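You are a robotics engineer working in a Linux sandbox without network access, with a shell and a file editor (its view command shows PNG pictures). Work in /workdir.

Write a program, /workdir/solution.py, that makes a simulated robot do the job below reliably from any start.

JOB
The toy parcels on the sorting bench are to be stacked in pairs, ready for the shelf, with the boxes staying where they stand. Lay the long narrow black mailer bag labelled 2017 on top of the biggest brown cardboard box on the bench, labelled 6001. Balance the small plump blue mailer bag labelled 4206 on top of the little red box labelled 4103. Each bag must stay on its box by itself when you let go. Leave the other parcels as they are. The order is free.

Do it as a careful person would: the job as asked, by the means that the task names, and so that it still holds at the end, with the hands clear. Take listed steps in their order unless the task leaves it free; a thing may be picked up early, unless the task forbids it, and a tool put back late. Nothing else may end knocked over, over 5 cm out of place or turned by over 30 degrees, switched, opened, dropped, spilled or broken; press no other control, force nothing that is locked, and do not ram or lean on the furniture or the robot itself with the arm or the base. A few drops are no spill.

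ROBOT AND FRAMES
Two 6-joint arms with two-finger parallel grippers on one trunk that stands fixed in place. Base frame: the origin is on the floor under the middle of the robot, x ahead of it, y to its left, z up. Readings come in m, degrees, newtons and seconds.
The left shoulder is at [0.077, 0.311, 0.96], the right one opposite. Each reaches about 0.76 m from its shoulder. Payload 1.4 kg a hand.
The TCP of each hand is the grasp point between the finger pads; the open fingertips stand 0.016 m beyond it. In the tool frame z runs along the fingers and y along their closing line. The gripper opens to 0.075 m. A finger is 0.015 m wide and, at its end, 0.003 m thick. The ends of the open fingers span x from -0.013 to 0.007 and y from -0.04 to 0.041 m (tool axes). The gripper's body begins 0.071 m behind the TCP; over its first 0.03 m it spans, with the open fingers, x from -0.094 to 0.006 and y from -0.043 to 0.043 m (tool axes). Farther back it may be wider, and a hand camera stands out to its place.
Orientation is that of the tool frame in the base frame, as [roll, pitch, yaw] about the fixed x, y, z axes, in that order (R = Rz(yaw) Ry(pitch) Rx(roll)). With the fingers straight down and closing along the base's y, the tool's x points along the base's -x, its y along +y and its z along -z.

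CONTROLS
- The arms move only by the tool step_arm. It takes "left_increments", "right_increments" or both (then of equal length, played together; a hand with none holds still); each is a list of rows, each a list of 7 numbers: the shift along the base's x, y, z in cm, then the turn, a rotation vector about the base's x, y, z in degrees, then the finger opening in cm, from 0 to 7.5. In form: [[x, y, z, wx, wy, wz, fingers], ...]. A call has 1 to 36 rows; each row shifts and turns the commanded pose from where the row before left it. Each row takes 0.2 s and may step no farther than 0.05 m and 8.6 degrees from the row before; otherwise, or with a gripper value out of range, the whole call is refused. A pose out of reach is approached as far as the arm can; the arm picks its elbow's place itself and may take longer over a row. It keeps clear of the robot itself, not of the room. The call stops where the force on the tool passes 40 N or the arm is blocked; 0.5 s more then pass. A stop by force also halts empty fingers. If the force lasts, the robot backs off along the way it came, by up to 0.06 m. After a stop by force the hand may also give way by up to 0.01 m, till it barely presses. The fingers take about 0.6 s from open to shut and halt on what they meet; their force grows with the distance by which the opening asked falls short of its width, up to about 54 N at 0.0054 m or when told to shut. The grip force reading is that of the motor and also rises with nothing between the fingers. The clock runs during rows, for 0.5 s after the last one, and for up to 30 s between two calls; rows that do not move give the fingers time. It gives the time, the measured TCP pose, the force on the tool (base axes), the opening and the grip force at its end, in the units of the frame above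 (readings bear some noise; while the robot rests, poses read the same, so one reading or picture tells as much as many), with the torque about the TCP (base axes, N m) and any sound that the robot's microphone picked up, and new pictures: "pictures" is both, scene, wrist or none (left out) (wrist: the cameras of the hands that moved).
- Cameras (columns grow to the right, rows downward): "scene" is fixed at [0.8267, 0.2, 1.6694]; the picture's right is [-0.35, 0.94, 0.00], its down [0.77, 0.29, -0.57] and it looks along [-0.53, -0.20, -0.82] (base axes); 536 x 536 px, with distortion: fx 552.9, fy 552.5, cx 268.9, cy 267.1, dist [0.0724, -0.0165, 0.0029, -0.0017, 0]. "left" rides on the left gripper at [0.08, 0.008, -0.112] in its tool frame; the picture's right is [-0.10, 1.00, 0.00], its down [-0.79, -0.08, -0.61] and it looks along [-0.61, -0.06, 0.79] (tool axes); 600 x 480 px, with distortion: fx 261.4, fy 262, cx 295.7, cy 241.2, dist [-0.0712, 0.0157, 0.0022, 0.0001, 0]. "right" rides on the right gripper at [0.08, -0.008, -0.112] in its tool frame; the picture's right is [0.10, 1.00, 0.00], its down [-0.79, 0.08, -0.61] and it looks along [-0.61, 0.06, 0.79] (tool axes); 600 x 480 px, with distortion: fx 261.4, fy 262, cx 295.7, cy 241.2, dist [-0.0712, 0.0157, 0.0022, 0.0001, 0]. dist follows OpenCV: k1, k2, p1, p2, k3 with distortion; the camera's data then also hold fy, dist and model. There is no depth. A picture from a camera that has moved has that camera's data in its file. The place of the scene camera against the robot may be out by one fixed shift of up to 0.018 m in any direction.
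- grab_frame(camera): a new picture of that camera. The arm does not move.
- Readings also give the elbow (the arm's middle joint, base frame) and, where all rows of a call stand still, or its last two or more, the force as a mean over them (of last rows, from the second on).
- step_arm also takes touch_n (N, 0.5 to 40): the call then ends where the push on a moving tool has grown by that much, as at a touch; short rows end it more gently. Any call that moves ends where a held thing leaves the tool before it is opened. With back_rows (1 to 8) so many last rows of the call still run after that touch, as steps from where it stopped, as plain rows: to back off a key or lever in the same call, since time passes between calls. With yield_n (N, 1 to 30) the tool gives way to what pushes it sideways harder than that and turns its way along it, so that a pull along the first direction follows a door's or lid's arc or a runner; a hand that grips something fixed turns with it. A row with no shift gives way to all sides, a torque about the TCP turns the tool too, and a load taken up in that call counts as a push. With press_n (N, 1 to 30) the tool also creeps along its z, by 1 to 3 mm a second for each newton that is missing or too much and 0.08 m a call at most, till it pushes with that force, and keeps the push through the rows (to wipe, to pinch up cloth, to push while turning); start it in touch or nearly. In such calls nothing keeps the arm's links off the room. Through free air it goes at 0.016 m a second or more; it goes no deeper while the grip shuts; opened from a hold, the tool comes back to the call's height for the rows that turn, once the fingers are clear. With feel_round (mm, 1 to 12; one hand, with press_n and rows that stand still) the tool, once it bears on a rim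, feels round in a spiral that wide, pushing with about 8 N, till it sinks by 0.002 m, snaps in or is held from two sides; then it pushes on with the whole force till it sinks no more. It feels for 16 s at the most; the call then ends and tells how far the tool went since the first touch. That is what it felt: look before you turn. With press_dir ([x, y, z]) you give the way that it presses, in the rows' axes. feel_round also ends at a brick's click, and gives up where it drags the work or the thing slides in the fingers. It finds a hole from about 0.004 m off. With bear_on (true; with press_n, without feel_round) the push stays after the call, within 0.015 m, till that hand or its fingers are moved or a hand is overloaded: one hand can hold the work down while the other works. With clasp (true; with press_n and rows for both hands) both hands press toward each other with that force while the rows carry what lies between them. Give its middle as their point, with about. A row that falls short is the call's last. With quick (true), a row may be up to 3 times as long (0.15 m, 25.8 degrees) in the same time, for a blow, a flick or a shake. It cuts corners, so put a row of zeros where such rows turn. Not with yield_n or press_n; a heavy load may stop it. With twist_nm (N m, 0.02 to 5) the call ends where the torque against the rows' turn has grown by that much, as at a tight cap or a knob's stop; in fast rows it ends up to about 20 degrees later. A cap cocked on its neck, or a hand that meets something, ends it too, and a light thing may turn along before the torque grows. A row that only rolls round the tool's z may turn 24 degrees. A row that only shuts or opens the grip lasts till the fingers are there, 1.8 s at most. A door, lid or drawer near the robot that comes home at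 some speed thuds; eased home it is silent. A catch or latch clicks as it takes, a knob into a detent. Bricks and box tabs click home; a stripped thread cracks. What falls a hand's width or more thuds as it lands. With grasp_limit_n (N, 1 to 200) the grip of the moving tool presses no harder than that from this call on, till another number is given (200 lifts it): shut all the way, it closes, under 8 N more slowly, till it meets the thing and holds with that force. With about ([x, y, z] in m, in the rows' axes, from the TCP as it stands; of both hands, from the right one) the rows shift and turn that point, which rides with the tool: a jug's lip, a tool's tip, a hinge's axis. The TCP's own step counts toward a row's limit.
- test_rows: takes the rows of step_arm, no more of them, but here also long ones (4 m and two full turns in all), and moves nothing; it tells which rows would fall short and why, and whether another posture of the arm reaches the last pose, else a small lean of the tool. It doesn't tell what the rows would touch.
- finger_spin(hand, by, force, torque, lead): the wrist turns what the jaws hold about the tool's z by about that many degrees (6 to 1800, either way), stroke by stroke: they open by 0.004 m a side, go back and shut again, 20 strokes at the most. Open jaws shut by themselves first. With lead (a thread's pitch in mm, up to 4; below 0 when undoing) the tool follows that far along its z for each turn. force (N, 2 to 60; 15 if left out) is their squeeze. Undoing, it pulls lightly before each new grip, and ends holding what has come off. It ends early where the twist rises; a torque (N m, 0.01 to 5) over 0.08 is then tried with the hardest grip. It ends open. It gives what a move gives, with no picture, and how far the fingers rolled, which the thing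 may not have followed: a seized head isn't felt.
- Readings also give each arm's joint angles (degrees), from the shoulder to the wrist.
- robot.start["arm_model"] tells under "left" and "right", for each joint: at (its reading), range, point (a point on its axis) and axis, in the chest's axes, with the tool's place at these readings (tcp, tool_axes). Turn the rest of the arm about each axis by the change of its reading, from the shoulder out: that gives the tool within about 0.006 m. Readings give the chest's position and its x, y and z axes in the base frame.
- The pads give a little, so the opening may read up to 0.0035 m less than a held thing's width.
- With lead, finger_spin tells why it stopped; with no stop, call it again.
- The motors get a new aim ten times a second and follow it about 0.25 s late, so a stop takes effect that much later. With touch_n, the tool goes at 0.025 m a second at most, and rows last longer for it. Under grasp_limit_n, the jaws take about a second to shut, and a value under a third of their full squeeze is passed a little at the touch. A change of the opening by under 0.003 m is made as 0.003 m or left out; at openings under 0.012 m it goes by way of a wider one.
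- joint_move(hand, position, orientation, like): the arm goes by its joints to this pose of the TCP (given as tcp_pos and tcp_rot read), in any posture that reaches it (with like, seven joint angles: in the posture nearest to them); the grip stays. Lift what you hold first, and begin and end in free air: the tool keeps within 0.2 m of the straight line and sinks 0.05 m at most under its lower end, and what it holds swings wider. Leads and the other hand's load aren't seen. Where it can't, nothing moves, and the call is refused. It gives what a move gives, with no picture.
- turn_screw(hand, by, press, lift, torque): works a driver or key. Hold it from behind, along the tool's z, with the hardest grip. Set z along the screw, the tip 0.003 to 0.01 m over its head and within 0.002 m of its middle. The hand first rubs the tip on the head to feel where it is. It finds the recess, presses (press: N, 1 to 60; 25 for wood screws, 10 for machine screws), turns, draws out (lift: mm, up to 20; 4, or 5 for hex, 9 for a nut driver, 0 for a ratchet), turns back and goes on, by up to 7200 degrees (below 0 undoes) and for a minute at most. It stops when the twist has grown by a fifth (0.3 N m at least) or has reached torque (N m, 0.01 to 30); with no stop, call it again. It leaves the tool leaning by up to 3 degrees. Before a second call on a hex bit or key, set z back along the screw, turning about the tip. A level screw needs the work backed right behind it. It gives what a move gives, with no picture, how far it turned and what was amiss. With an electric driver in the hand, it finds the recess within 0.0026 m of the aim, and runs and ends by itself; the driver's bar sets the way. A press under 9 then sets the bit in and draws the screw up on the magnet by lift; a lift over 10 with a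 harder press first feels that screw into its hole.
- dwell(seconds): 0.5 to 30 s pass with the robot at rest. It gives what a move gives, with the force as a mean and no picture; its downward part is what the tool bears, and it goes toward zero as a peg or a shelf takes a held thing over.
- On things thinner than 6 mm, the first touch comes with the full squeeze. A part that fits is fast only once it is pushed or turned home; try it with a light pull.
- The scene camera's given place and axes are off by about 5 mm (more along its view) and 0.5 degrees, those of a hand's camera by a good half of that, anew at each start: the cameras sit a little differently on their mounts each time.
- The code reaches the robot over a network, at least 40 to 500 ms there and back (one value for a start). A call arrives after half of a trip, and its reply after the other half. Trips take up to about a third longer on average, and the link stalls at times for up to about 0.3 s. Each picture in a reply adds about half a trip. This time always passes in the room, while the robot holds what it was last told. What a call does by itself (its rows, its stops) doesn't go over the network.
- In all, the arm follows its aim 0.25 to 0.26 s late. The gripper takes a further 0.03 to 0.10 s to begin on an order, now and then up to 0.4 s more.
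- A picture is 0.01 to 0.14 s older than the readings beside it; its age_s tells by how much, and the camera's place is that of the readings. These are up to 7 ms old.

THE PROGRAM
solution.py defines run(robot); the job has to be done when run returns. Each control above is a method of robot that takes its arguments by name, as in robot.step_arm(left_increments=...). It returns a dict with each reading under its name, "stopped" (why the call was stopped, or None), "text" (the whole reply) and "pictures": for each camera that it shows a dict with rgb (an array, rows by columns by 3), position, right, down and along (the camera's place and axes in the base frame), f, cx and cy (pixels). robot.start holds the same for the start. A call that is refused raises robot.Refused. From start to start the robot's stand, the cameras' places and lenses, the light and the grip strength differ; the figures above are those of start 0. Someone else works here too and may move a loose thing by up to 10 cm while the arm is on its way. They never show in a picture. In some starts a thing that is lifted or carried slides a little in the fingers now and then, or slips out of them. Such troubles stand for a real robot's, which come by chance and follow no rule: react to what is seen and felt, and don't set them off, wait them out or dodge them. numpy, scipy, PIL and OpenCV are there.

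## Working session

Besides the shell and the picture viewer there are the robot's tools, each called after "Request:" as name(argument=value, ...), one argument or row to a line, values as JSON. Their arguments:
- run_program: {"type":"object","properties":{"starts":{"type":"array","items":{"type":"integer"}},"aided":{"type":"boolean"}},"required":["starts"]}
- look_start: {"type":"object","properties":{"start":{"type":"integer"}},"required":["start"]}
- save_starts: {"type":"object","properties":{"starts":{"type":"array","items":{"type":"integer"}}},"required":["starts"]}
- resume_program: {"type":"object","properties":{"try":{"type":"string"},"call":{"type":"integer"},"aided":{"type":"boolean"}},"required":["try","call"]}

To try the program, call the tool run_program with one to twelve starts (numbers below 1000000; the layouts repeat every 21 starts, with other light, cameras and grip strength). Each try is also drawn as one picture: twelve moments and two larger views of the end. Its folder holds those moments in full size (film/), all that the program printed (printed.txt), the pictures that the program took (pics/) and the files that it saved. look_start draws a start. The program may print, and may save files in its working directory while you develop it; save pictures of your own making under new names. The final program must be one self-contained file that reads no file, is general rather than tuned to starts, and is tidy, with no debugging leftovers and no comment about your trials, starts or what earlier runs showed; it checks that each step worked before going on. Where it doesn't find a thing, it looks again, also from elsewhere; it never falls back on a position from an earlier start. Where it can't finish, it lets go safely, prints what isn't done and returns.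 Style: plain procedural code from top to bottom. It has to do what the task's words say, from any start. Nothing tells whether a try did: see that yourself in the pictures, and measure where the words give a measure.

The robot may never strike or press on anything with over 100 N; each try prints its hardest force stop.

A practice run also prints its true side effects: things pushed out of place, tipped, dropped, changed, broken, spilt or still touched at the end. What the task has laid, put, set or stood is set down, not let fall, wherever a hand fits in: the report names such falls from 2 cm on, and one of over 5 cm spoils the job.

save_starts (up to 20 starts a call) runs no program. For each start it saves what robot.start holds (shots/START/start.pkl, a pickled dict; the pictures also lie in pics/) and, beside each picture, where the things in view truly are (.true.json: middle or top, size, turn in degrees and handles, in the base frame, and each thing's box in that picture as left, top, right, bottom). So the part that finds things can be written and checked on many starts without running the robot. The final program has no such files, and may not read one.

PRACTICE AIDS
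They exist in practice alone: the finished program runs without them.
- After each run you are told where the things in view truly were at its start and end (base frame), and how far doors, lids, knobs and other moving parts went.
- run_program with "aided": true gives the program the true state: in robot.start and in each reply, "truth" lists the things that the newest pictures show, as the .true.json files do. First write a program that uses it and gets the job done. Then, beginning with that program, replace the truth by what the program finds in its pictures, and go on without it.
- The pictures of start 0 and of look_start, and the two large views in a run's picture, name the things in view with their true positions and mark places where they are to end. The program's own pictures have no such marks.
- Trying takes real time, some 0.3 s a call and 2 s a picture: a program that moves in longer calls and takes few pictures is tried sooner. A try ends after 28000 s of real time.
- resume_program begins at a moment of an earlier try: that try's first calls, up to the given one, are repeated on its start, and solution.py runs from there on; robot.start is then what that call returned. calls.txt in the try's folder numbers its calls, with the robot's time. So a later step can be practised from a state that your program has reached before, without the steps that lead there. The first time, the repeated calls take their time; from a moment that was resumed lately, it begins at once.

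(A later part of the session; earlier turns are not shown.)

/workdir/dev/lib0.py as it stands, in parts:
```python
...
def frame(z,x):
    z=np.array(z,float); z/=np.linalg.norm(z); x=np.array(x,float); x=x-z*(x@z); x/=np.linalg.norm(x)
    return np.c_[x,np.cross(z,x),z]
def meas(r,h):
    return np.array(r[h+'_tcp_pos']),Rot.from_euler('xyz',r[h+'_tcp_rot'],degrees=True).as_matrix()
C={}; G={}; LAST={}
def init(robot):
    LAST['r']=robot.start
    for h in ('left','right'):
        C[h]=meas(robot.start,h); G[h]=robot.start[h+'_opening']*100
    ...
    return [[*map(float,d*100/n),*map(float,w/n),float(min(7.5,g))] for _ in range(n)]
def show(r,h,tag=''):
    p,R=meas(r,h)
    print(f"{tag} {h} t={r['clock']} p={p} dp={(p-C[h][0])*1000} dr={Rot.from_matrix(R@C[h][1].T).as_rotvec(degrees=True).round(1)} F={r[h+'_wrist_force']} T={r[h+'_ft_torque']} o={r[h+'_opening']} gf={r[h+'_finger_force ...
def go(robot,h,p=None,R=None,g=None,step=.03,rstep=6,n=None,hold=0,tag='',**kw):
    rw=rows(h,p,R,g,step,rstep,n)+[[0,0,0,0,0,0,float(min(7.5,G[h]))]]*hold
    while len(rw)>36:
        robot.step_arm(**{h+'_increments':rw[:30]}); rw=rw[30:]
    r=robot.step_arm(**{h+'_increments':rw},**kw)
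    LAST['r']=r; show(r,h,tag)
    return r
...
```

View /workdir/runs/002_start0/film.png

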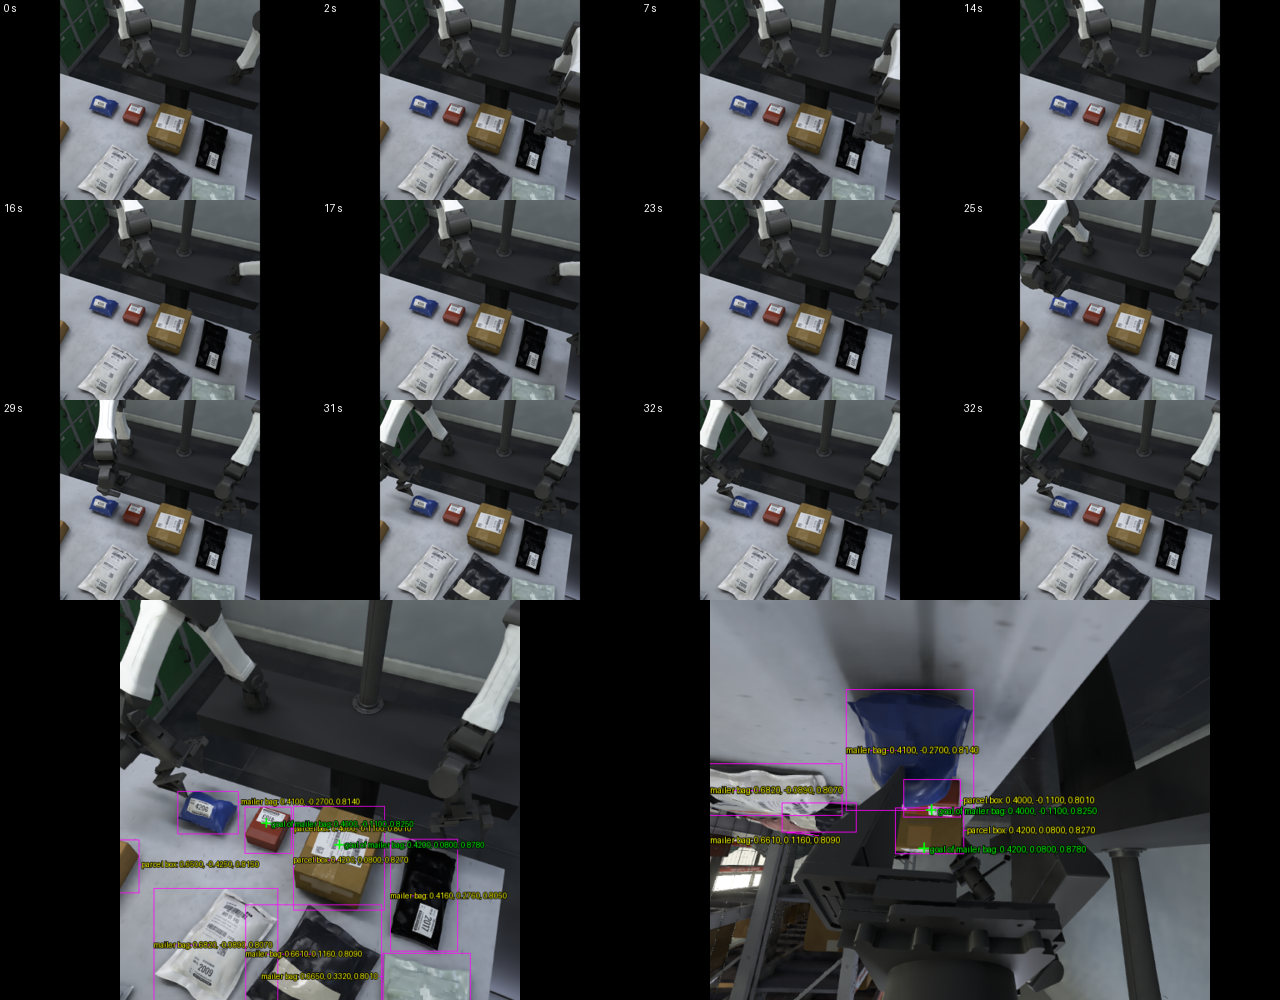

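```bash
cd /workdir/runs/002_start0; python3 -c "
import cv2,numpy as np
n=['020_right','021_right','022_right','010_left','011_left','015_left']
ims=[cv2.imread(f'pics/{a}.png')[::-1,::-1] for a in n]
cv2.imwrite('/workdir/pics/a.png',np.vstack([np.hstack(ims[:3]),np.hstack(ims[3:])]))
"
```

```text
(no output)
```

View /workdir/pics/a.png

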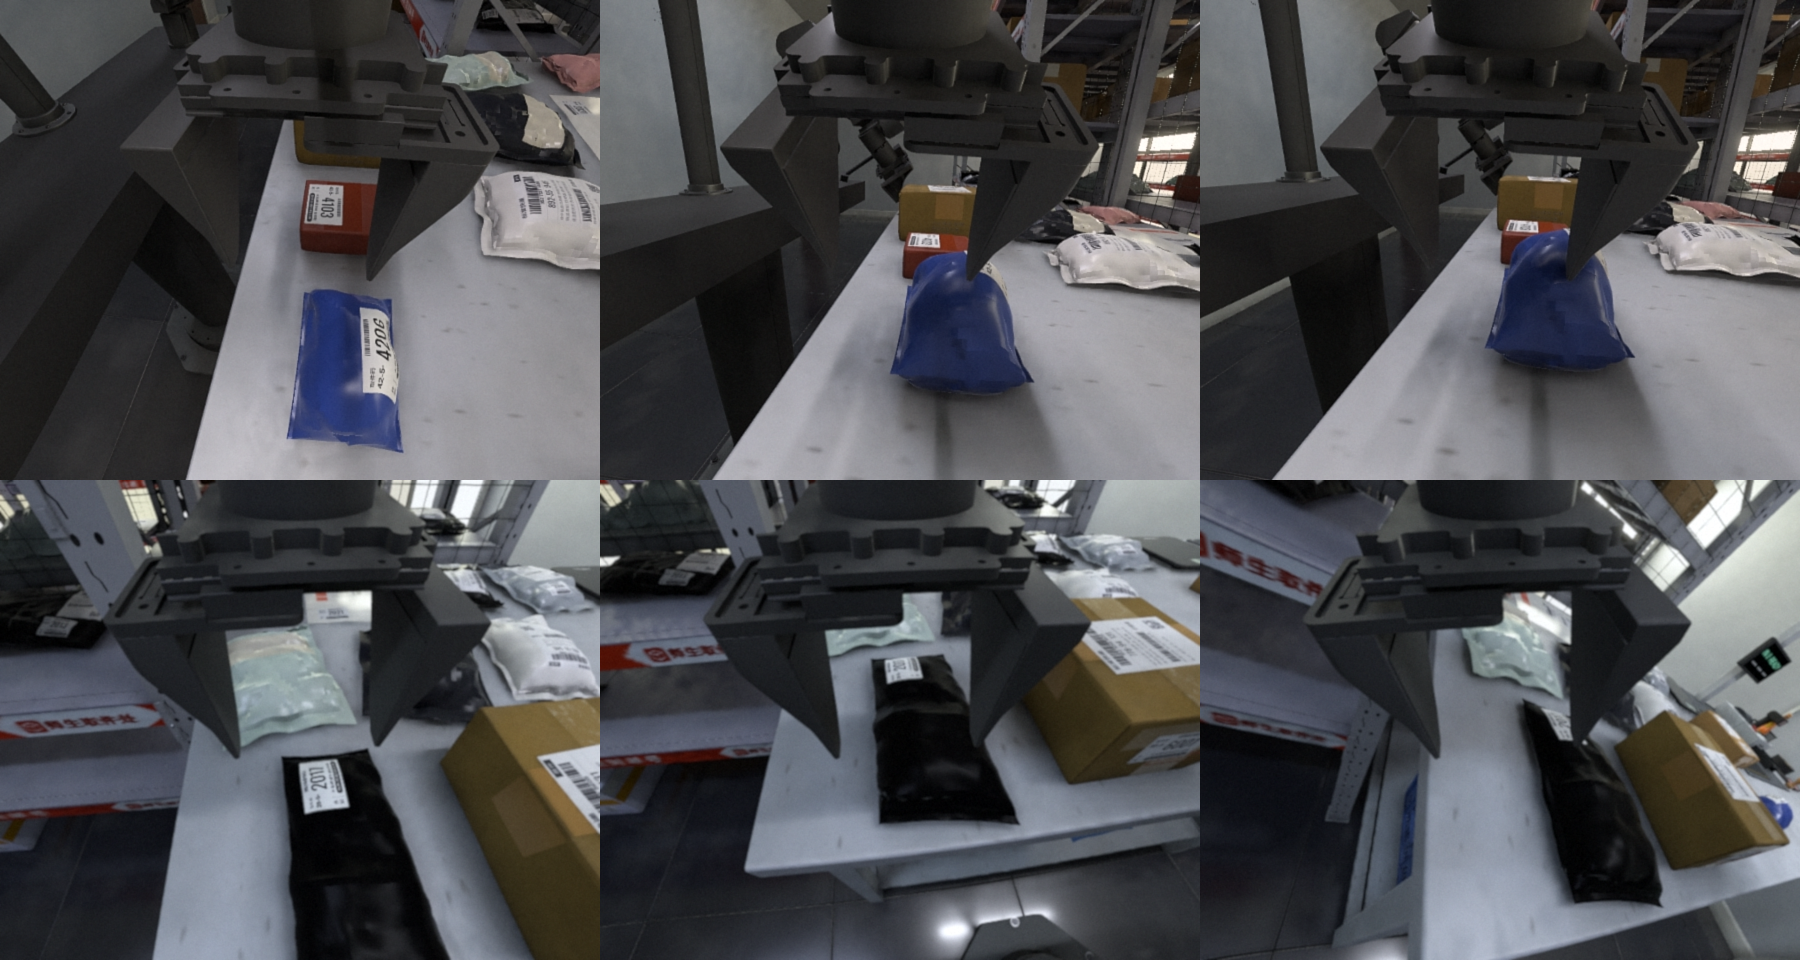

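```bash
cd /workdir/dev && cat >> lib0.py <<'EOF'
def mv(robot,h,p=None,R=None,g=None,fix=1,**kw):
    """move based on the measured pose"""
    p=C[h][0] if p is None else np.array(p,float); R=C[h][1] if R is None else R
    pics=kw.pop('pictures',None)
    for i in range(fix+1):
        C[h]=meas(LAST['r'],h)
        k=dict(kw)
        if pics and i==fix: k['pictures']=pics
        r=go(robot,h,p,R,g,**k)
        if r['stopped']: break
        if 'out of reach' in r['text']: print([l for l in r['text'].split('\n') if 'out of reach' in l])
    return r
def tr(r,n=4):
    for t in r.get('truth',[]) or []:
        if t['name']=='mailer bag' and t['centre'][0]<.6: print('     ',t)
EOF
cat > e2.py <<'EOF'
def run(robot):
    init(robot)
    T=robot.start['truth']
    bk,br,bl,rd=[np.array(t['centre']) for t in T[:4]]
    D=frame([0,0,-1],[-1,0,0]); B=frame([0,0,-1],[0,-1,0])
    mv(robot,'right',[bl[0]-.04,bl[1],.95],B,fix=0)
    mv(robot,'right',[bl[0],bl[1],.90],B,pictures='both')
    for z in (.875,.86,.85,.84,.83):
        r=go(robot,'right',[bl[0],bl[1],z],step=.005,pictures='both'); tr(r)
        if r['stopped']: break
    for g in (6,5,4,3,0):
        r=go(robot,'right',g=g,hold=3,pictures='both'); tr(r)
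    C['right']=meas(r,'right')
    r=go(robot,'right',[bl[0],bl[1],.90],step=.01,pictures='both'); tr(r)
    r=robot.dwell(seconds=3); show(r,'right')
    r=go(robot,'right',pictures='both'); tr(r)
    r=go(robot,'right',[bl[0],bl[1],.84],step=.01,pictures='both'); tr(r)
    r=go(robot,'right',g=7.5,hold=3,pictures='both'); tr(r)
    r=go(robot,'right',[bl[0],bl[1],.92],step=.02,pictures='both'); tr(r)
    mv(robot,'left',[bk[0]-.05,bk[1],.95],D,fix=0)
    mv(robot,'left',[bk[0],bk[1],.87],D,pictures='both')
    for z in (.845,.835,.825,.815,.805):
        r=go(robot,'left',[bk[0],bk[1],z],step=.005,pictures='both'); tr(r)
        if r['stopped']: break
    for g in (6,5,4,3,0):
        r=go(robot,'left',g=g,hold=3,pictures='both'); tr(r)
    C['left']=meas(r,'left')
    r=go(robot,'left',[bk[0],bk[1],.90],step=.01,pictures='both'); tr(r)
    r=robot.dwell(seconds=3); show(r,'left')
    r=go(robot,'left',pictures='both'); tr(r)
EOF
cat lib0.py e2.py > ../solution.py
```

```text
(no output)
```

Request:
run_program(
  starts=[0],
  aided=true,
)

```text
start 0: the program ran to its end; ended at 64 s after 35 calls; force stops 0; side effects: mailer bag was let fall 4 cm into its place; picture: runs/003_start0/film.png
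truly, at the start (base frame, m): mailer bag middle [0.416, 0.276, 0.805], turned 0.0 degrees; parcel box middle [0.42, 0.08, 0.827], turned -90.0 degrees; mailer bag middle [0.41, -0.27, 0.821], turned -90.0 degrees; parcel box middle [0.4, -0.11, 0.801], turned -90.0 degrees
truly, at the end (base frame, m): mailer bag middle [0.407, 0.274, 0.797]; parcel box middle [0.42, 0.08, 0.827], turned -90.0 degrees; mailer bag middle [0.343, -0.223, 0.814]; parcel box middle [0.4, -0.11, 0.801], turned -90.0 degrees; mailer bag middle [0.665, 0.332, 0.801], turned -90.0 degrees; parcel box middle [0.65, -0.425, 0.815], turned -84.0 degrees; mailer bag middle [0.661, 0.116, 0.809], turned -90.0 degrees; mailer bag middle [0.682, -0.089, 0.807], turned -90.0 degrees
 0.07, 0.04] o=0.0299 gf=4.0 q=[3.4, 37.5, 0.0, 94.2, 47.6, 90.3, 3.5] stop=stopped in row 2 (left hand): the held thing left the tool; the commanded pose is now the measured one
      {'name': 'mailer bag', 'centre': [0.417, 0.277, 0.798], 'corners': [[0.529, 0.233, 0.793], [0.529, 0.334, 0.798], [0.317, 0.333, 0.795], [0.305, 0.213, 0.792]], 'top_z': 0.827}
      {'name': 'mailer bag', 'centre': [0.343, -0.223, 0.814], 'corners': [[0.387, -0.165, 0.802], [0.303, -0.162, 0.802], [0.302, -0.28, 0.806], [0.382, -0.284, 0.806]], 'top_z': 0.86}
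 left t=56.6 p=[0.4241 0.2768 0.812 ] dp=[8.1 0.8 7. ] dr=[ 0.3 -1.2  0. ] F=[0.1, -0.9, 1.6] T=[-0.03, -0.08, 0.05] o=0.0058 gf=35.9 q=[3.4, 37.3, 0.0, 94.0, 47.5, 90.3, 3.4] stop=None
      {'name': 'mailer bag', 'centre': [0.418, 0.276, 0.802], 'corners': [[0.531, 0.25, 0.793], [0.513, 0.348, 0.807], [0.316, 0.315, 0.816], [0.323, 0.197, 0.795]], 'top_z': 0.837}
      {'name': 'mailer bag', 'centre': [0.343, -0.223, 0.814], 'corners': [[0.387, -0.165, 0.802], [0.303, -0.162, 0.802], [0.302, -0.28, 0.806], [0.382, -0.284, 0.806]], 'top_z': 0.86}
 left t=59.6 p=[0.4121 0.2762 0.8891] dp=[ -3.9   0.2 -10.9] dr=[-0.2  1.2 -0. ] F=[1.1, -0.3, -0.2] T=[0.01, 0.01, 0.01] o=0.0 gf=41.4 q=[3.5, 29.9, 0.0, 87.5, 62.6, 90.1, 3.5] stop=stopped in row 9 (left hand): the held thing left the tool; the commanded pose is now the measured one
      {'name': 'mailer bag', 'centre': [0.407, 0.274, 0.798], 'corners': [[0.523, 0.238, 0.797], [0.515, 0.34, 0.795], [0.304, 0.323, 0.794], [0.3, 0.203, 0.792]], 'top_z': 0.832}
      {'name': 'mailer bag', 'centre': [0.343, -0.223, 0.814], 'corners': [[0.387, -0.165, 0.802], [0.303, -0.162, 0.802], [0.302, -0.28, 0.806], [0.382, -0.284, 0.806]], 'top_z': 0.86}
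 left t=63.4 p=[0.4121 0.2762 0.8891] dp=[ -3.9   0.2 -10.9] dr=[-0.2  1.2 -0. ] F=[0.4, -0.1, -0.1] T=[-0.02, 0.0, -0.01] o=0.0 gf=42.0 q=[3.5, 29.9, 0.0, 87.5, 62.6, 90.1, 3.5] stop=None
 left t=64.2 p=[0.4121 0.2762 0.8891] dp=[ -3.9   0.2 -10.9] dr=[-0.2  1.2 -0. ] F=[-0.5, 0.2, 0.3] T=[0.01, 0.01, -0.03] o=0.0 gf=41.4 q=[3.5, 29.9, 0.0, 87.5, 62.6, 90.1, 3.5] stop=None
      {'name': 'mailer bag', 'centre': [0.407, 0.274, 0.797], 'corners': [[0.524, 0.237, 0.794], [0.516, 0.339, 0.793], [0.304, 0.323, 0.793], [0.299, 0.203, 0.792]], 'top_z': 0.832}
      {'name': 'mailer bag', 'centre': [0.343, -0.223, 0.814], 'corners': [[0.387, -0.165, 0.802], [0.303, -0.162, 0.802], [0.302, -0.28, 0.806], [0.382, -0.284, 0.806]], 'top_z': 0.86}
```

```bash
cd /workdir/runs/003_start0; cut -c1-330 printed.txt | sed -e "s/'name': 'mailer bag', //" | grep -v "0.343, -0.223" | sed -e 's/ T=\[[^]]*\]//; s/ q=\[[^]]*\]//' | grep -v "'size'"; ls pics | grep png | tr '\n' ' '
```

```text
 right t=3.8 p=[ 0.3695 -0.2678  0.9491] dp=[-0.5  2.2 -0.9] dr=[-0.1  0.1 -0.3] F=[0.7, 1.0, 0.9] o=0.075 gf=0.1 stop=None
 right t=5.1 p=[ 0.407  -0.2702  0.9018] dp=[-3.  -0.2  1.8] dr=[-0.1  0.1  0.1] F=[-3.8, -1.1, 0.6] o=0.075 gf=0.0 stop=None
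 right t=5.9 p=[ 0.4111 -0.2694  0.9   ] dp=[1.1 0.6 0. ] dr=[-0.1 -0.2  0.1] F=[-2.4, -0.1, 0.1] o=0.075 gf=0.1 stop=None
 right t=7.9 p=[ 0.4148 -0.27    0.878 ] dp=[4.8 0.  3. ] dr=[ 0.1 -0.9 -0. ] F=[-0.1, 0.7, 1.8] o=0.075 gf=0.1 stop=None
 right t=9.5 p=[ 0.4142 -0.2705  0.8628] dp=[ 4.2 -0.5  2.8] dr=[ 0.1 -0.9 -0. ] F=[0.5, -0.5, 2.3] o=0.075 gf=0.0 stop=None
 right t=10.8 p=[ 0.4155 -0.2703  0.8545] dp=[ 5.5 -0.3  4.5] dr=[ 0.1 -0.9 -0. ] F=[0.1, 0.3, 2.6] o=0.075 gf=0.0 stop=None
 right t=12.2 p=[ 0.4151 -0.2709  0.8437] dp=[ 5.1 -0.9  3.7] dr=[ 0.1 -1.  -0. ] F=[0.4, -0.9, 1.6] o=0.075 gf=0.1 stop=None
 right t=13.6 p=[ 0.4172 -0.2707  0.8357] dp=[ 7.2 -0.7  5.7] dr=[ 0.1 -1.2 -0. ] F=[0.5, 0.1, 3.4] o=0.075 gf=0.1 stop=None
      {'centre': [0.345, -0.222, 0.814], 'corners': [[0.386, -0.282, 0.804], [0.386, -0.162, 0.801], [0.303, -0.162, 0.802], [0.306, -0.281, 0.806]], 'top_z': 0.858}
 right t=15.4 p=[ 0.4168 -0.2712  0.8353] dp=[ 6.8 -1.2  5.3] dr=[ 0.2 -1.1 -0.1] F=[-0.5, 0.2, 2.4] o=0.06 gf=0.1 stop=None
      {'centre': [0.345, -0.222, 0.814], 'corners': [[0.386, -0.282, 0.806], [0.386, -0.163, 0.802], [0.303, -0.162, 0.802], [0.305, -0.281, 0.806]], 'top_z': 0.86}
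 right t=17.1 p=[ 0.4166 -0.2709  0.8334] dp=[ 6.6 -0.9  3.4] dr=[ 0.2 -0.9  0.3] F=[-0.8, 0.6, 0.9] o=0.0499 gf=0.0 stop=None
      {'centre': [0.345, -0.222, 0.814], 'corners': [[0.386, -0.282, 0.806], [0.386, -0.163, 0.802], [0.303, -0.162, 0.802], [0.305, -0.281, 0.806]], 'top_z': 0.86}
 right t=18.9 p=[ 0.4155 -0.2712  0.8322] dp=[ 5.5 -1.2  2.2] dr=[ 0.2 -0.8  0.3] F=[0.6, 0.0, 2.0] o=0.04 gf=0.1 stop=None
      {'centre': [0.345, -0.222, 0.814], 'corners': [[0.386, -0.282, 0.806], [0.386, -0.163, 0.802], [0.303, -0.162, 0.802], [0.305, -0.281, 0.806]], 'top_z': 0.86}
 right t=20.7 p=[ 0.4154 -0.2711  0.8321] dp=[ 5.4 -1.1  2.1] dr=[ 0.2 -0.7  0.4] F=[0.3, -0.4, 0.7] o=0.0301 gf=0.0 stop=None
      {'centre': [0.345, -0.222, 0.814], 'corners': [[0.386, -0.282, 0.806], [0.386, -0.163, 0.802], [0.303, -0.162, 0.802], [0.305, -0.281, 0.806]], 'top_z': 0.86}
 right t=22.5 p=[ 0.4153 -0.2711  0.832 ] dp=[ 5.3 -1.1  2. ] dr=[ 0.2 -0.7  0.4] F=[0.0, -0.3, 1.5] o=0.0 gf=41.9 stop=None
      {'centre': [0.345, -0.222, 0.814], 'corners': [[0.386, -0.282, 0.806], [0.386, -0.163, 0.802], [0.303, -0.162, 0.802], [0.305, -0.281, 0.806]], 'top_z': 0.86}
 right t=24.7 p=[ 0.405  -0.2711  0.8897] dp=[ -5.   -1.1 -10.3] dr=[-0.2  1.4 -0.3] F=[1.1, -0.6, -1.5] o=0.0 gf=41.5 stop=None
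      {'centre': [0.345, -0.222, 0.814], 'corners': [[0.386, -0.282, 0.806], [0.386, -0.163, 0.802], [0.303, -0.162, 0.802], [0.305, -0.281, 0.806]], 'top_z': 0.86}
 right t=28.4 p=[ 0.4052 -0.271   0.8899] dp=[ -4.8  -1.  -10.1] dr=[-0.2  1.3 -0.3] F=[-0.2, -0.6, -1.3] o=0.0 gf=41.3 stop=None
 right t=29.2 p=[ 0.4053 -0.2709  0.8899] dp=[ -4.7  -0.9 -10.1] dr=[-0.2  1.3 -0.3] F=[0.5, -1.2, -1.6] o=0.0 gf=41.6 stop=None
      {'centre': [0.345, -0.222, 0.814], 'corners': [[0.386, -0.282, 0.806], [0.386, -0.163, 0.802], [0.303, -0.162, 0.802], [0.305, -0.281, 0.806]], 'top_z': 0.86}
 right t=31.4 p=[ 0.4102 -0.2701  0.8412] dp=[ 0.2 -0.1  1.2] dr=[ 0.1 -0.1 -0.4] F=[0.2, -0.5, 1.5] o=0.0 gf=41.5 stop=None
      {'centre': [0.345, -0.222, 0.814], 'corners': [[0.386, -0.282, 0.806], [0.386, -0.163, 0.802], [0.303, -0.162, 0.802], [0.305, -0.281, 0.806]], 'top_z': 0.86}
 right t=33.4 p=[ 0.4115 -0.2698  0.8394] dp=[ 1.5  0.2 -0.6] dr=[ 0.2 -0.6 -0.4] F=[0.5, 0.2, 1.4] o=0.0749 gf=0.0 stop=None
      {'centre': [0.342, -0.222, 0.814], 'corners': [[0.382, -0.282, 0.807], [0.386, -0.164, 0.803], [0.302, -0.162, 0.801], [0.302, -0.281, 0.805]], 'top_z': 0.86}
 right t=35.2 p=[ 0.4048 -0.2707  0.909 ] dp=[ -5.2  -0.7 -11. ] dr=[-0.2  1.4 -0.4] F=[-0.8, -0.7, -2.3] o=0.0749 gf=0.0 stop=None
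 left t=37.5 p=[0.3615 0.2764 0.9538] dp=[-4.5  0.4  3.8] dr=[ 0.1  0.4 -0.3] F=[-4.8, 0.3, -2.4] o=0.075 gf=0.1 stop=None
 left t=39.0 p=[0.4166 0.2765 0.8697] dp=[ 0.6  0.5 -0.3] dr=[ 0.  -0.1  0.3] F=[-6.3, 1.6, 0.6] o=0.075 gf=0.0 stop=None
 left t=39.8 p=[0.4167 0.2766 0.8698] dp=[ 0.7  0.6 -0.2] dr=[ 0.  -0.1  0.3] F=[-3.2, 0.3, 0.4] o=0.075 gf=0.0 stop=None
 left t=41.8 p=[0.421  0.2749 0.8473] dp=[ 5.  -1.1  2.3] dr=[-0.1 -0.8  0.2] F=[-3.6, 0.9, 1.5] o=0.075 gf=0.1 stop=None
 left t=43.2 p=[0.4223 0.2751 0.8367] dp=[ 6.3 -0.9  1.7] dr=[-0.1 -0.9  0.2] F=[2.5, 0.6, 1.6] o=0.075 gf=0.0 stop=None
 left t=44.6 p=[0.4229 0.276  0.8282] dp=[6.9 0.  3.2] dr=[-0.1 -0.9  0.3] F=[3.5, 0.6, 1.8] o=0.075 gf=0.0 stop=None
      {'centre': [0.416, 0.277, 0.796], 'corners': [[0.534, 0.234, 0.79], [0.534, 0.334, 0.791], [0.315, 0.334, 0.794], [0.299, 0.216, 0.792]], 'top_z': 0.828}
 left t=46.0 p=[0.4225 0.2754 0.8211] dp=[ 6.5 -0.6  6.1] dr=[-0.1 -1.   0.3] F=[-1.6, 0.4, 5.1] o=0.0749 gf=0.0 stop=None
      {'centre': [0.416, 0.277, 0.796], 'corners': [[0.533, 0.234, 0.79], [0.533, 0.334, 0.791], [0.315, 0.334, 0.789], [0.3, 0.216, 0.788]], 'top_z': 0.827}
 left t=47.1 p=[0.423  0.2757 0.8151] dp=[ 7.  -0.3 10.1] dr=[-0.1 -1.   0.3] F=[0.3, 0.7, 6.4] o=0.0749 gf=0.0 stop=None
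      {'centre': [0.417, 0.277, 0.796], 'corners': [[0.534, 0.235, 0.791], [0.533, 0.334, 0.792], [0.316, 0.334, 0.792], [0.3, 0.216, 0.792]], 'top_z': 0.826}
 left t=49.3 p=[0.4226 0.2759 0.8119] dp=[ 6.6 -0.1  6.9] dr=[-0.1 -1.   0.2] F=[-0.5, -0.5, 5.0] o=0.0602 gf=1.4 stop=None
      {'centre': [0.417, 0.278, 0.796], 'corners': [[0.534, 0.236, 0.791], [0.531, 0.336, 0.79], [0.316, 0.333, 0.793], [0.301, 0.215, 0.791]], 'top_z': 0.827}
 left t=51.3 p=[0.4226 0.2761 0.8108] dp=[6.6 0.1 5.8] dr=[-0.1 -0.9  0.1] F=[-3.0, 0.0, 4.6] o=0.0486 gf=2.4 stop=None
      {'centre': [0.417, 0.277, 0.797], 'corners': [[0.533, 0.236, 0.79], [0.53, 0.337, 0.793], [0.316, 0.332, 0.793], [0.303, 0.213, 0.79]], 'top_z': 0.827}
 left t=52.9 p=[0.423  0.2759 0.8104] dp=[ 7.  -0.1  5.4] dr=[-0.1 -1.1  0.1] F=[-0.2, -0.7, 4.1] o=0.0392 gf=3.8 stop=None
      {'centre': [0.417, 0.277, 0.797], 'corners': [[0.532, 0.235, 0.79], [0.53, 0.337, 0.794], [0.317, 0.332, 0.795], [0.304, 0.213, 0.792]], 'top_z': 0.827}
 left t=54.5 p=[0.4221 0.2765 0.8107] dp=[6.1 0.5 5.7] dr=[ 0.2 -0.8  0.1] F=[0.0, 0.2, 1.6] o=0.0299 gf=4.0 stop=stopped in row 2 (left hand): the held thing left the tool; the commanded pose is now the measured one
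      {'centre': [0.417, 0.277, 0.798], 'corners': [[0.529, 0.233, 0.793], [0.529, 0.334, 0.798], [0.317, 0.333, 0.795], [0.305, 0.213, 0.792]], 'top_z': 0.827}
 left t=56.6 p=[0.4241 0.2768 0.812 ] dp=[8.1 0.8 7. ] dr=[ 0.3 -1.2  0. ] F=[0.1, -0.9, 1.6] o=0.0058 gf=35.9 stop=None
      {'centre': [0.418, 0.276, 0.802], 'corners': [[0.531, 0.25, 0.793], [0.513, 0.348, 0.807], [0.316, 0.315, 0.816], [0.323, 0.197, 0.795]], 'top_z': 0.837}
 left t=59.6 p=[0.4121 0.2762 0.8891] dp=[ -3.9   0.2 -10.9] dr=[-0.2  1.2 -0. ] F=[1.1, -0.3, -0.2] o=0.0 gf=41.4 stop=stopped in row 9 (left hand): the held thing left the tool; the commanded pose is now the measured one
      {'centre': [0.407, 0.274, 0.798], 'corners': [[0.523, 0.238, 0.797], [0.515, 0.34, 0.795], [0.304, 0.323, 0.794], [0.3, 0.203, 0.792]], 'top_z': 0.832}
 left t=63.4 p=[0.4121 0.2762 0.8891] dp=[ -3.9   0.2 -10.9] dr=[-0.2  1.2 -0. ] F=[0.4, -0.1, -0.1] o=0.0 gf=42.0 stop=None
 left t=64.2 p=[0.4121 0.2762 0.8891] dp=[ -3.9   0.2 -10.9] dr=[-0.2  1.2 -0. ] F=[-0.5, 0.2, 0.3] o=0.0 gf=41.4 stop=None
      {'centre': [0.407, 0.274, 0.797], 'corners': [[0.524, 0.237, 0.794], [0.516, 0.339, 0.793], [0.304, 0.323, 0.793], [0.299, 0.203, 0.792]], 'top_z': 0.832}
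000_left.png 000_right.png 000_scene.png 004_right.png 004_scene.png 005_right.png 005_scene.png 006_right.png 006_scene.png 007_right.png 007_scene.png 008_right.png 008_scene.png 009_right.png 009_scene.png 010_right.png 010_scene.png 011_right.png 011_scene.png 012_right.png 012_scene.png 013_right.png 013_scene.png 014_right.png 014_scene.png 015_right.png 015_scene.png 017_right.png 017_scene.png 018_right.png 018_scene.png 019_right.png 019_scene.png 020_right.png 020_scene.png 023_left.png 023_scene.png 024_left.png 024_scene.png 025_left.png 025_scene.png 026_left.png 026_scene.png 027_left.png 027_scene.png 028_left.png 028_scene.png 029_left.png 029_scene.png 030_left.png 030_scene.png 031_left.png 031_scene.png 032_left.png 032_scene.png 033_left.png 033_scene.png 034_left.png 034_scene.png 036_left.png 036_scene.png 
```

View /workdir/runs/003_start0/film.png

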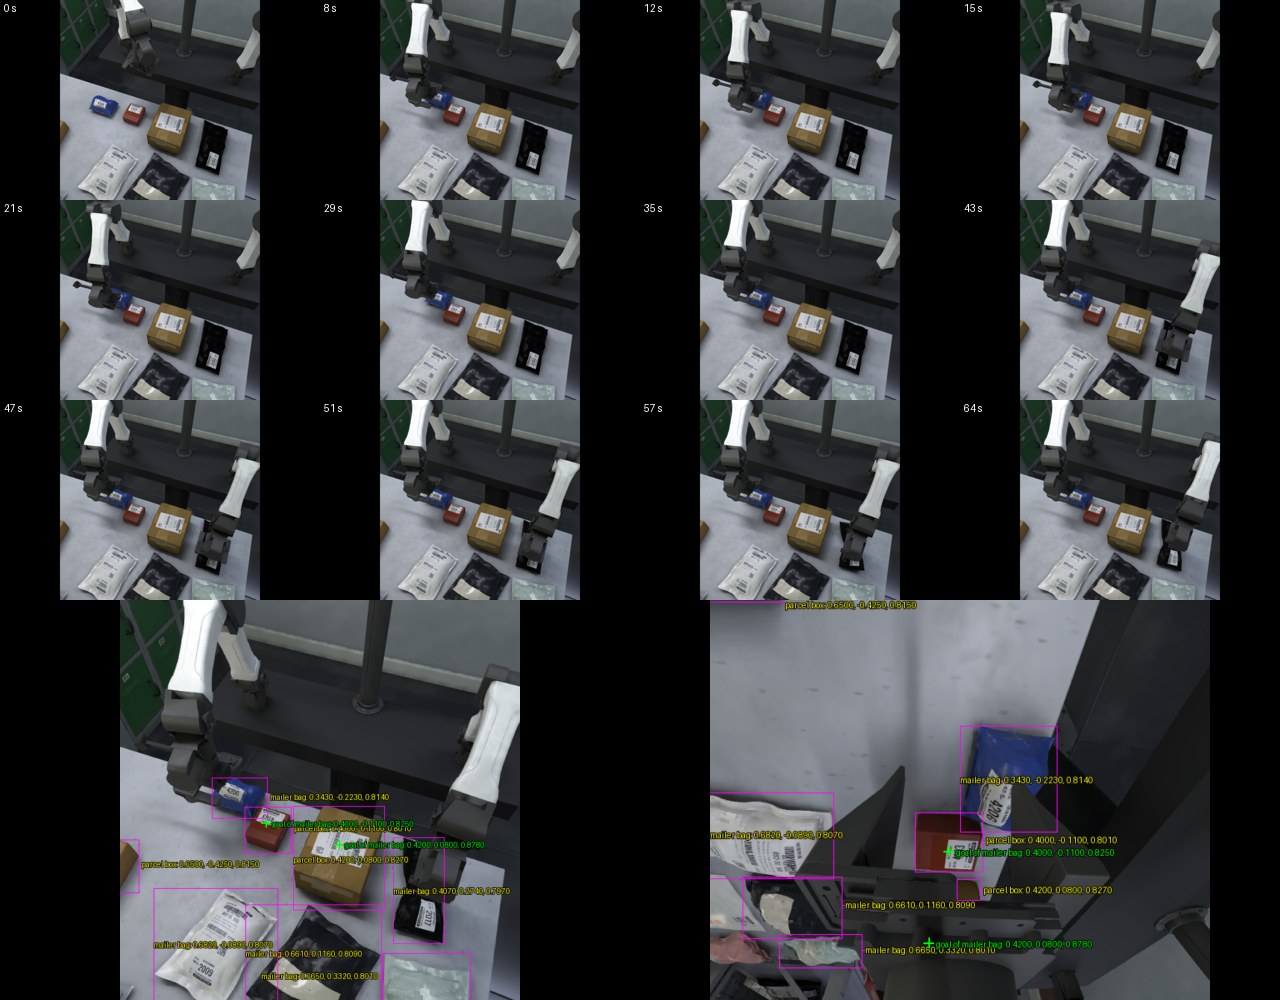

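```bash
cd /workdir/dev; cat > mont.py <<'EOF'
import sys,cv2,numpy as np,glob
run=glob.glob(f'/workdir/runs/{sys.argv[1]}*')[0]; cols=int(sys.argv[2]); sc=float(sys.argv[3]); names=sys.argv[4:]
ims=[]
for a in names:
    im=cv2.imread(f'{run}/pics/{a}.png' if '/' not in a else f'{run}/{a}.png')
    if 'left' in a or 'right' in a: im=im[::-1,::-1]
    im=(255*(im/255.)**0.75).astype(np.uint8)
    im=cv2.resize(im,(int(600*sc),int(480*sc)) if ('left' in a or 'right' in a) else (int(480*sc),int(480*sc)),interpolation=cv2.INTER_AREA)
    t=np.zeros((int(480*sc),int(600*sc),3),np.uint8); t[:,:im.shape[1]]=im
    cv2.putText(t,a,(4,14),0,.5,(0,255,255),1); ims.append(t)
while len(ims)%cols: ims.append(ims[0]*0)
cv2.imwrite('/workdir/pics/a.png',np.vstack([np.hstack(ims[i:i+cols]) for i in range(0,len(ims),cols)]))
EOF
python3 mont.py 003 3 .8 025_left 028_left 030_left 032_left 033_left 034_left 028_scene 033_scene 034_scene
```

```text
(no output)
```

View /workdir/pics/a.png

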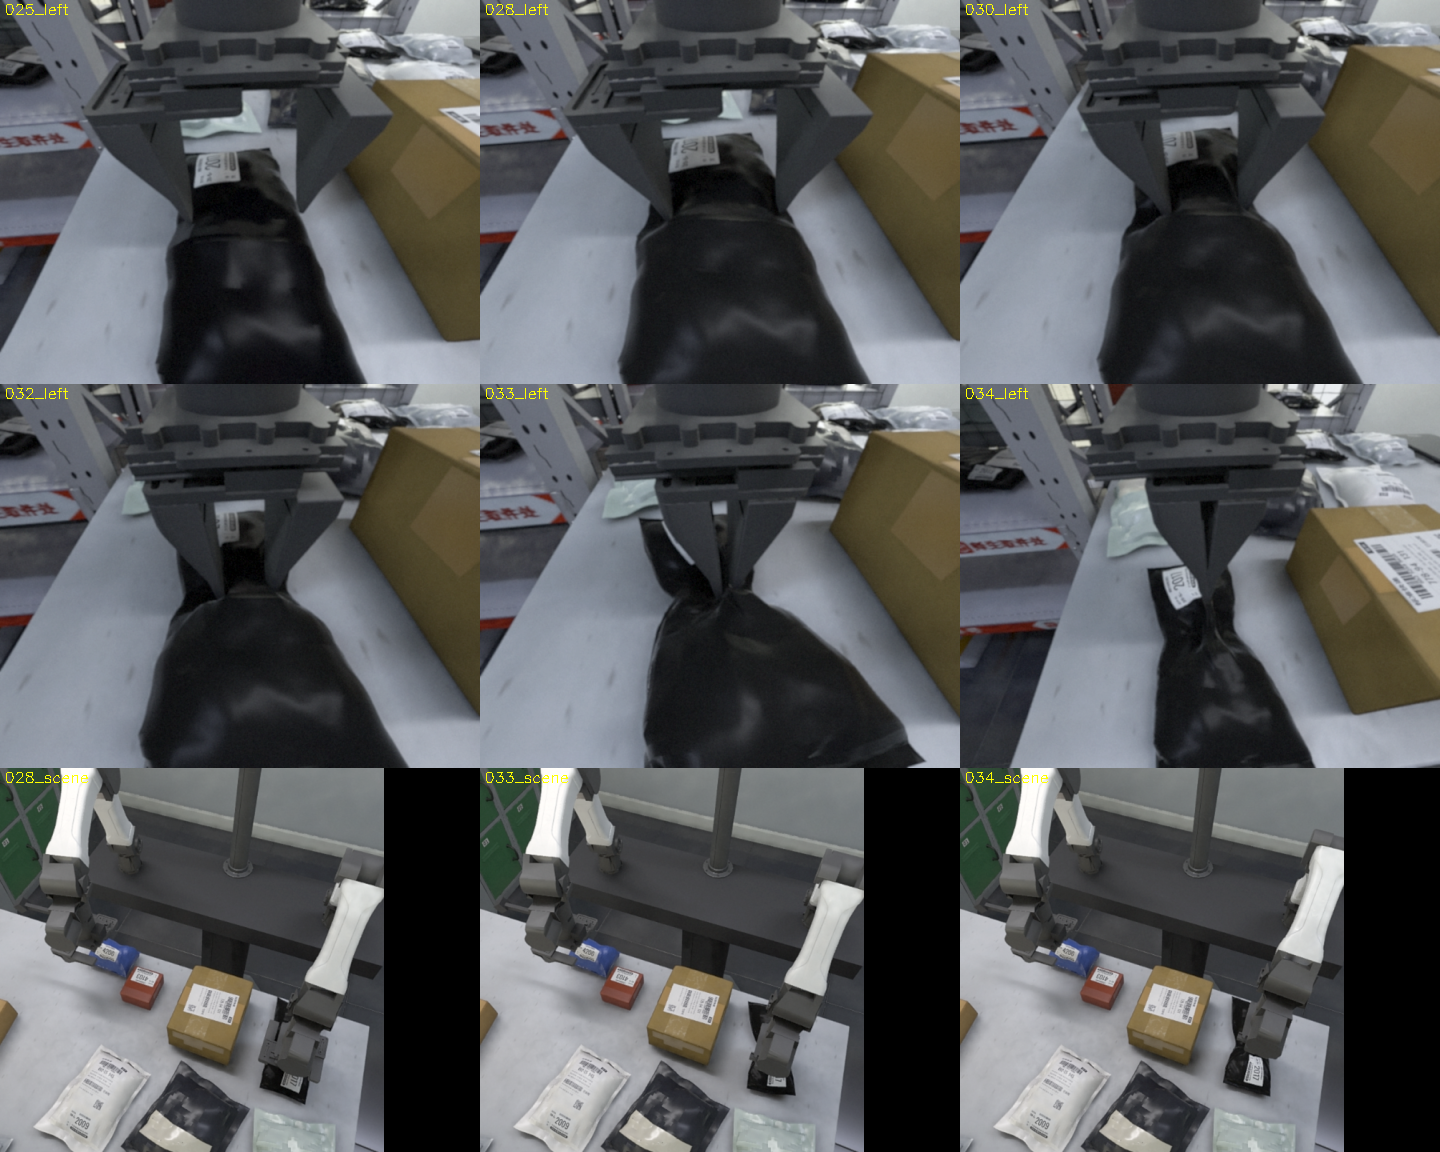

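```bash
cd /workdir/dev && python3 - <<'EOF'
s=open('lib0.py').read()
a=s.index('def show'); b=s.index('def go')
s=s[:a]+'''QUIET=[True]
def show(r,h,tag=''):
    p,R=meas(r,h)
    if tag or r['stopped']: print(f"{tag} t={r['clock']} p={p} dz={(p-C[h][0])[2]*1000:.0f} Fz={r[h+'_wrist_force'][2]} o={r[h+'_opening']} gf={r[h+'_finger_force']} {(r['stopped'] or '')[:60]}")
'''+s[b:]
s+='''
def near(r,p):
    T=[t for t in r['truth'] if t['name']=='mailer bag' and np.linalg.norm(np.array(t['centre'][:2])-p[:2])<.14]
    return min(T,key=lambda t:np.linalg.norm(np.array(t['centre'][:2])-p[:2])) if T else None
def brief(t):
    if t is None: return None
    return (t['centre'],t.get('top_z'),[c[2] for c in t.get('corners',[])])
'''
open('lib0.py','w').write(s)
EOF
cat > e3.py <<'EOF'
def trial(robot,h,c,R,zh,z,g,lim=None):
    print('--- trial',h,z,g,lim)
    r=mv(robot,h,[c[0],c[1],zh],R,g=7.5,fix=0,pictures='scene')
    t=near(r,c)
    if t is not None: c=np.array(t['centre'])
    r=mv(robot,h,[c[0]-.004,c[1],zh],R,g=7.5,fix=0)
    r=go(robot,h,[c[0]-.004,c[1],z],step=.012,hold=1,tag='down')
    r=go(robot,h,g=g,hold=4,tag='shut',grasp_limit_n=lim or 200)
    C[h]=meas(r,h)
    r=go(robot,h,[c[0],c[1],z+.06],step=.01,tag='up1')
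    r=mv(robot,h,[c[0],c[1],z+.13],R,fix=0,step=.015,hold=5,tag='up2',pictures='both'); print('      ',brief(near(r,c)))
    r=mv(robot,h,[c[0],c[1]+.03,z+.13],fix=0); r=mv(robot,h,[c[0],c[1],z+.13],fix=0,hold=10,tag='held',pictures='scene'); print('      ',brief(near(r,c)))
    r=mv(robot,h,[c[0],c[1],z+.02],fix=0,step=.015)
    r=go(robot,h,g=7.5,hold=3,grasp_limit_n=200)
    r=mv(robot,h,[c[0],c[1],zh],fix=0,pictures='scene'); t=near(r,c); print('      ',brief(t))
    return np.array(t['centre']) if t else c
def run(robot):
    init(robot)
    T=robot.start['truth']
    bk,br,bl,rd=[np.array(t['centre']) for t in T[:4]]
    D=frame([0,0,-1],[-1,0,0]); B=frame([0,0,-1],[0,-1,0])
    mv(robot,'right',[bl[0]-.04,bl[1],.95],B,fix=0)
    for z,g in ((.815,3),(.80,3),(.815,0)):
        bl=trial(robot,'right',bl,B,.90,z,g)
    mv(robot,'left',[bk[0]-.05,bk[1],.95],D,fix=0)
    for z,g in ((.79,2),(.79,1),(.79,0)):
        bk=trial(robot,'left',bk,D,.87,z,g)
EOF
cat lib0.py e3.py > ../solution.py
```

```text
(no output)
```

Request:
run_program(
  starts=[2],
  aided=true,
)

```text
start 2: the program ran to its end; ended at 126 s after 68 calls; force stops 0; side effects: none; picture: runs/004_start2/film.png
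truly, at the start (base frame, m): mailer bag middle [0.466, 0.226, 0.805], turned 0.0 degrees; parcel box middle [0.47, 0.03, 0.827], turned -90.0 degrees; mailer bag middle [0.46, -0.32, 0.821], turned -90.0 degrees; parcel box middle [0.45, -0.16, 0.801], turned -90.0 degrees
truly, at the end (base frame, m): mailer bag middle [0.481, 0.245, 0.797]; parcel box middle [0.47, 0.03, 0.827], turned -90.0 degrees; mailer bag middle [0.457, -0.303, 0.816]; parcel box middle [0.45, -0.16, 0.801], turned -90.0 degrees; mailer bag middle [0.715, 0.282, 0.801], turned -90.0 degrees; parcel box middle [0.7, -0.475, 0.815], turned -84.0 degrees; mailer bag middle [0.711, 0.066, 0.809], turned -90.0 degrees; mailer bag middle [0.732, -0.139, 0.807], turned -90.0 degrees
2, [0.807, 0.805, 0.807, 0.806])
--- trial right 0.815 0 None
down t=47.2 p=[ 0.4609 -0.3143  0.825 ] dz=10 Fz=1.8 o=0.0749 gf=0.1 
shut t=49.6 p=[ 0.4613 -0.3143  0.823 ] dz=8 Fz=1.1 o=0.0032 gf=53.5 
up1 t=51.4 p=[ 0.4535 -0.3148  0.8599] dz=-15 Fz=-3.7 o=0.0032 gf=53.1 
up2 t=54.2 p=[ 0.4656 -0.3135  0.9461] dz=1 Fz=-2.6 o=0.0032 gf=52.9 
       ([0.464, -0.307, 0.934], 0.98, [0.91, 0.926, 0.937, 0.92])
held t=57.8 p=[ 0.4624 -0.3139  0.9423] dz=-3 Fz=-1.2 o=0.0042 gf=52.8 
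       ([0.462, -0.309, 0.929], 0.976, [0.903, 0.922, 0.935, 0.914])
       ([0.457, -0.303, 0.816], 0.866, [0.808, 0.813, 0.802, 0.807])
--- trial left 0.79 2 None
down t=69.7 p=[0.4698 0.2232 0.8082] dz=18 Fz=8.1 o=0.0749 gf=0.0 
shut t=72.5 p=[0.4699 0.2293 0.8057] dz=16 Fz=1.9 o=0.0199 gf=4.8 stopped in row 4 (left hand): the held thing left the tool; 
up1 t=74.1 p=[0.4641 0.2284 0.8358] dz=-14 Fz=-3.1 o=0.0198 gf=4.8 
up2 t=76.9 p=[0.4676 0.2238 0.9262] dz=6 Fz=-3.1 o=0.0198 gf=4.3 
       ([0.465, 0.222, 0.909], 0.943, [0.915, 0.906, 0.893, 0.899])
held t=81.2 p=[0.4653 0.2265 0.9213] dz=1 Fz=-2.2 o=0.0196 gf=3.1 
       ([0.464, 0.225, 0.901], 0.934, [0.917, 0.904, 0.875, 0.888])
       ([0.469, 0.232, 0.796], 0.829, [0.788, 0.789, 0.789, 0.792])
--- trial left 0.79 1 None
down t=90.2 p=[0.4701 0.2332 0.8082] dz=18 Fz=3.5 o=0.0749 gf=0.2 
shut t=92.5 p=[0.4708 0.2362 0.8073] dz=17 Fz=1.4 o=0.0125 gf=4.0 stopped in row 2 (left hand): the held thing left the tool; 
up1 t=93.7 p=[0.4695 0.2385 0.8091] dz=-41 Fz=0.2 o=0.0116 gf=1.3 stopped in row 2 (left hand): the held thing left the tool; 
up2 t=96.9 p=[0.4679 0.233  0.9126] dz=-7 Fz=-2.2 o=0.011 gf=4.4 
       ([0.464, 0.232, 0.893], 0.925, [0.903, 0.891, 0.872, 0.887])
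held t=100.7 p=[0.4681 0.2334 0.9204] dz=0 Fz=-2.9 o=0.011 gf=5.7 
       ([0.464, 0.232, 0.901], 0.933, [0.914, 0.9, 0.878, 0.893])
       ([0.468, 0.232, 0.796], 0.831, [0.789, 0.79, 0.79, 0.792])
--- trial left 0.79 0 None
down t=109.6 p=[0.4676 0.2319 0.8073] dz=17 Fz=4.1 o=0.0745 gf=0.2 
shut t=112.4 p=[0.4659 0.2342 0.8042] dz=14 Fz=2.9 o=0.0061 gf=42.1 
up1 t=114.0 p=[0.465  0.2325 0.8315] dz=-19 Fz=-3.2 o=0.0063 gf=42.5 
up2 t=116.8 p=[0.4725 0.2309 0.9233] dz=3 Fz=0.5 o=0.0065 gf=43.4 
       ([0.477, 0.237, 0.914], 0.947, [0.907, 0.917, 0.915, 0.905])
held t=120.7 p=[0.4651 0.2328 0.9202] dz=0 Fz=-3.0 o=0.0065 gf=43.4 
       ([0.471, 0.238, 0.909], 0.943, [0.903, 0.91, 0.906, 0.899])
       ([0.481, 0.245, 0.797], 0.833, [0.793, 0.795, 0.791, 0.791])
```

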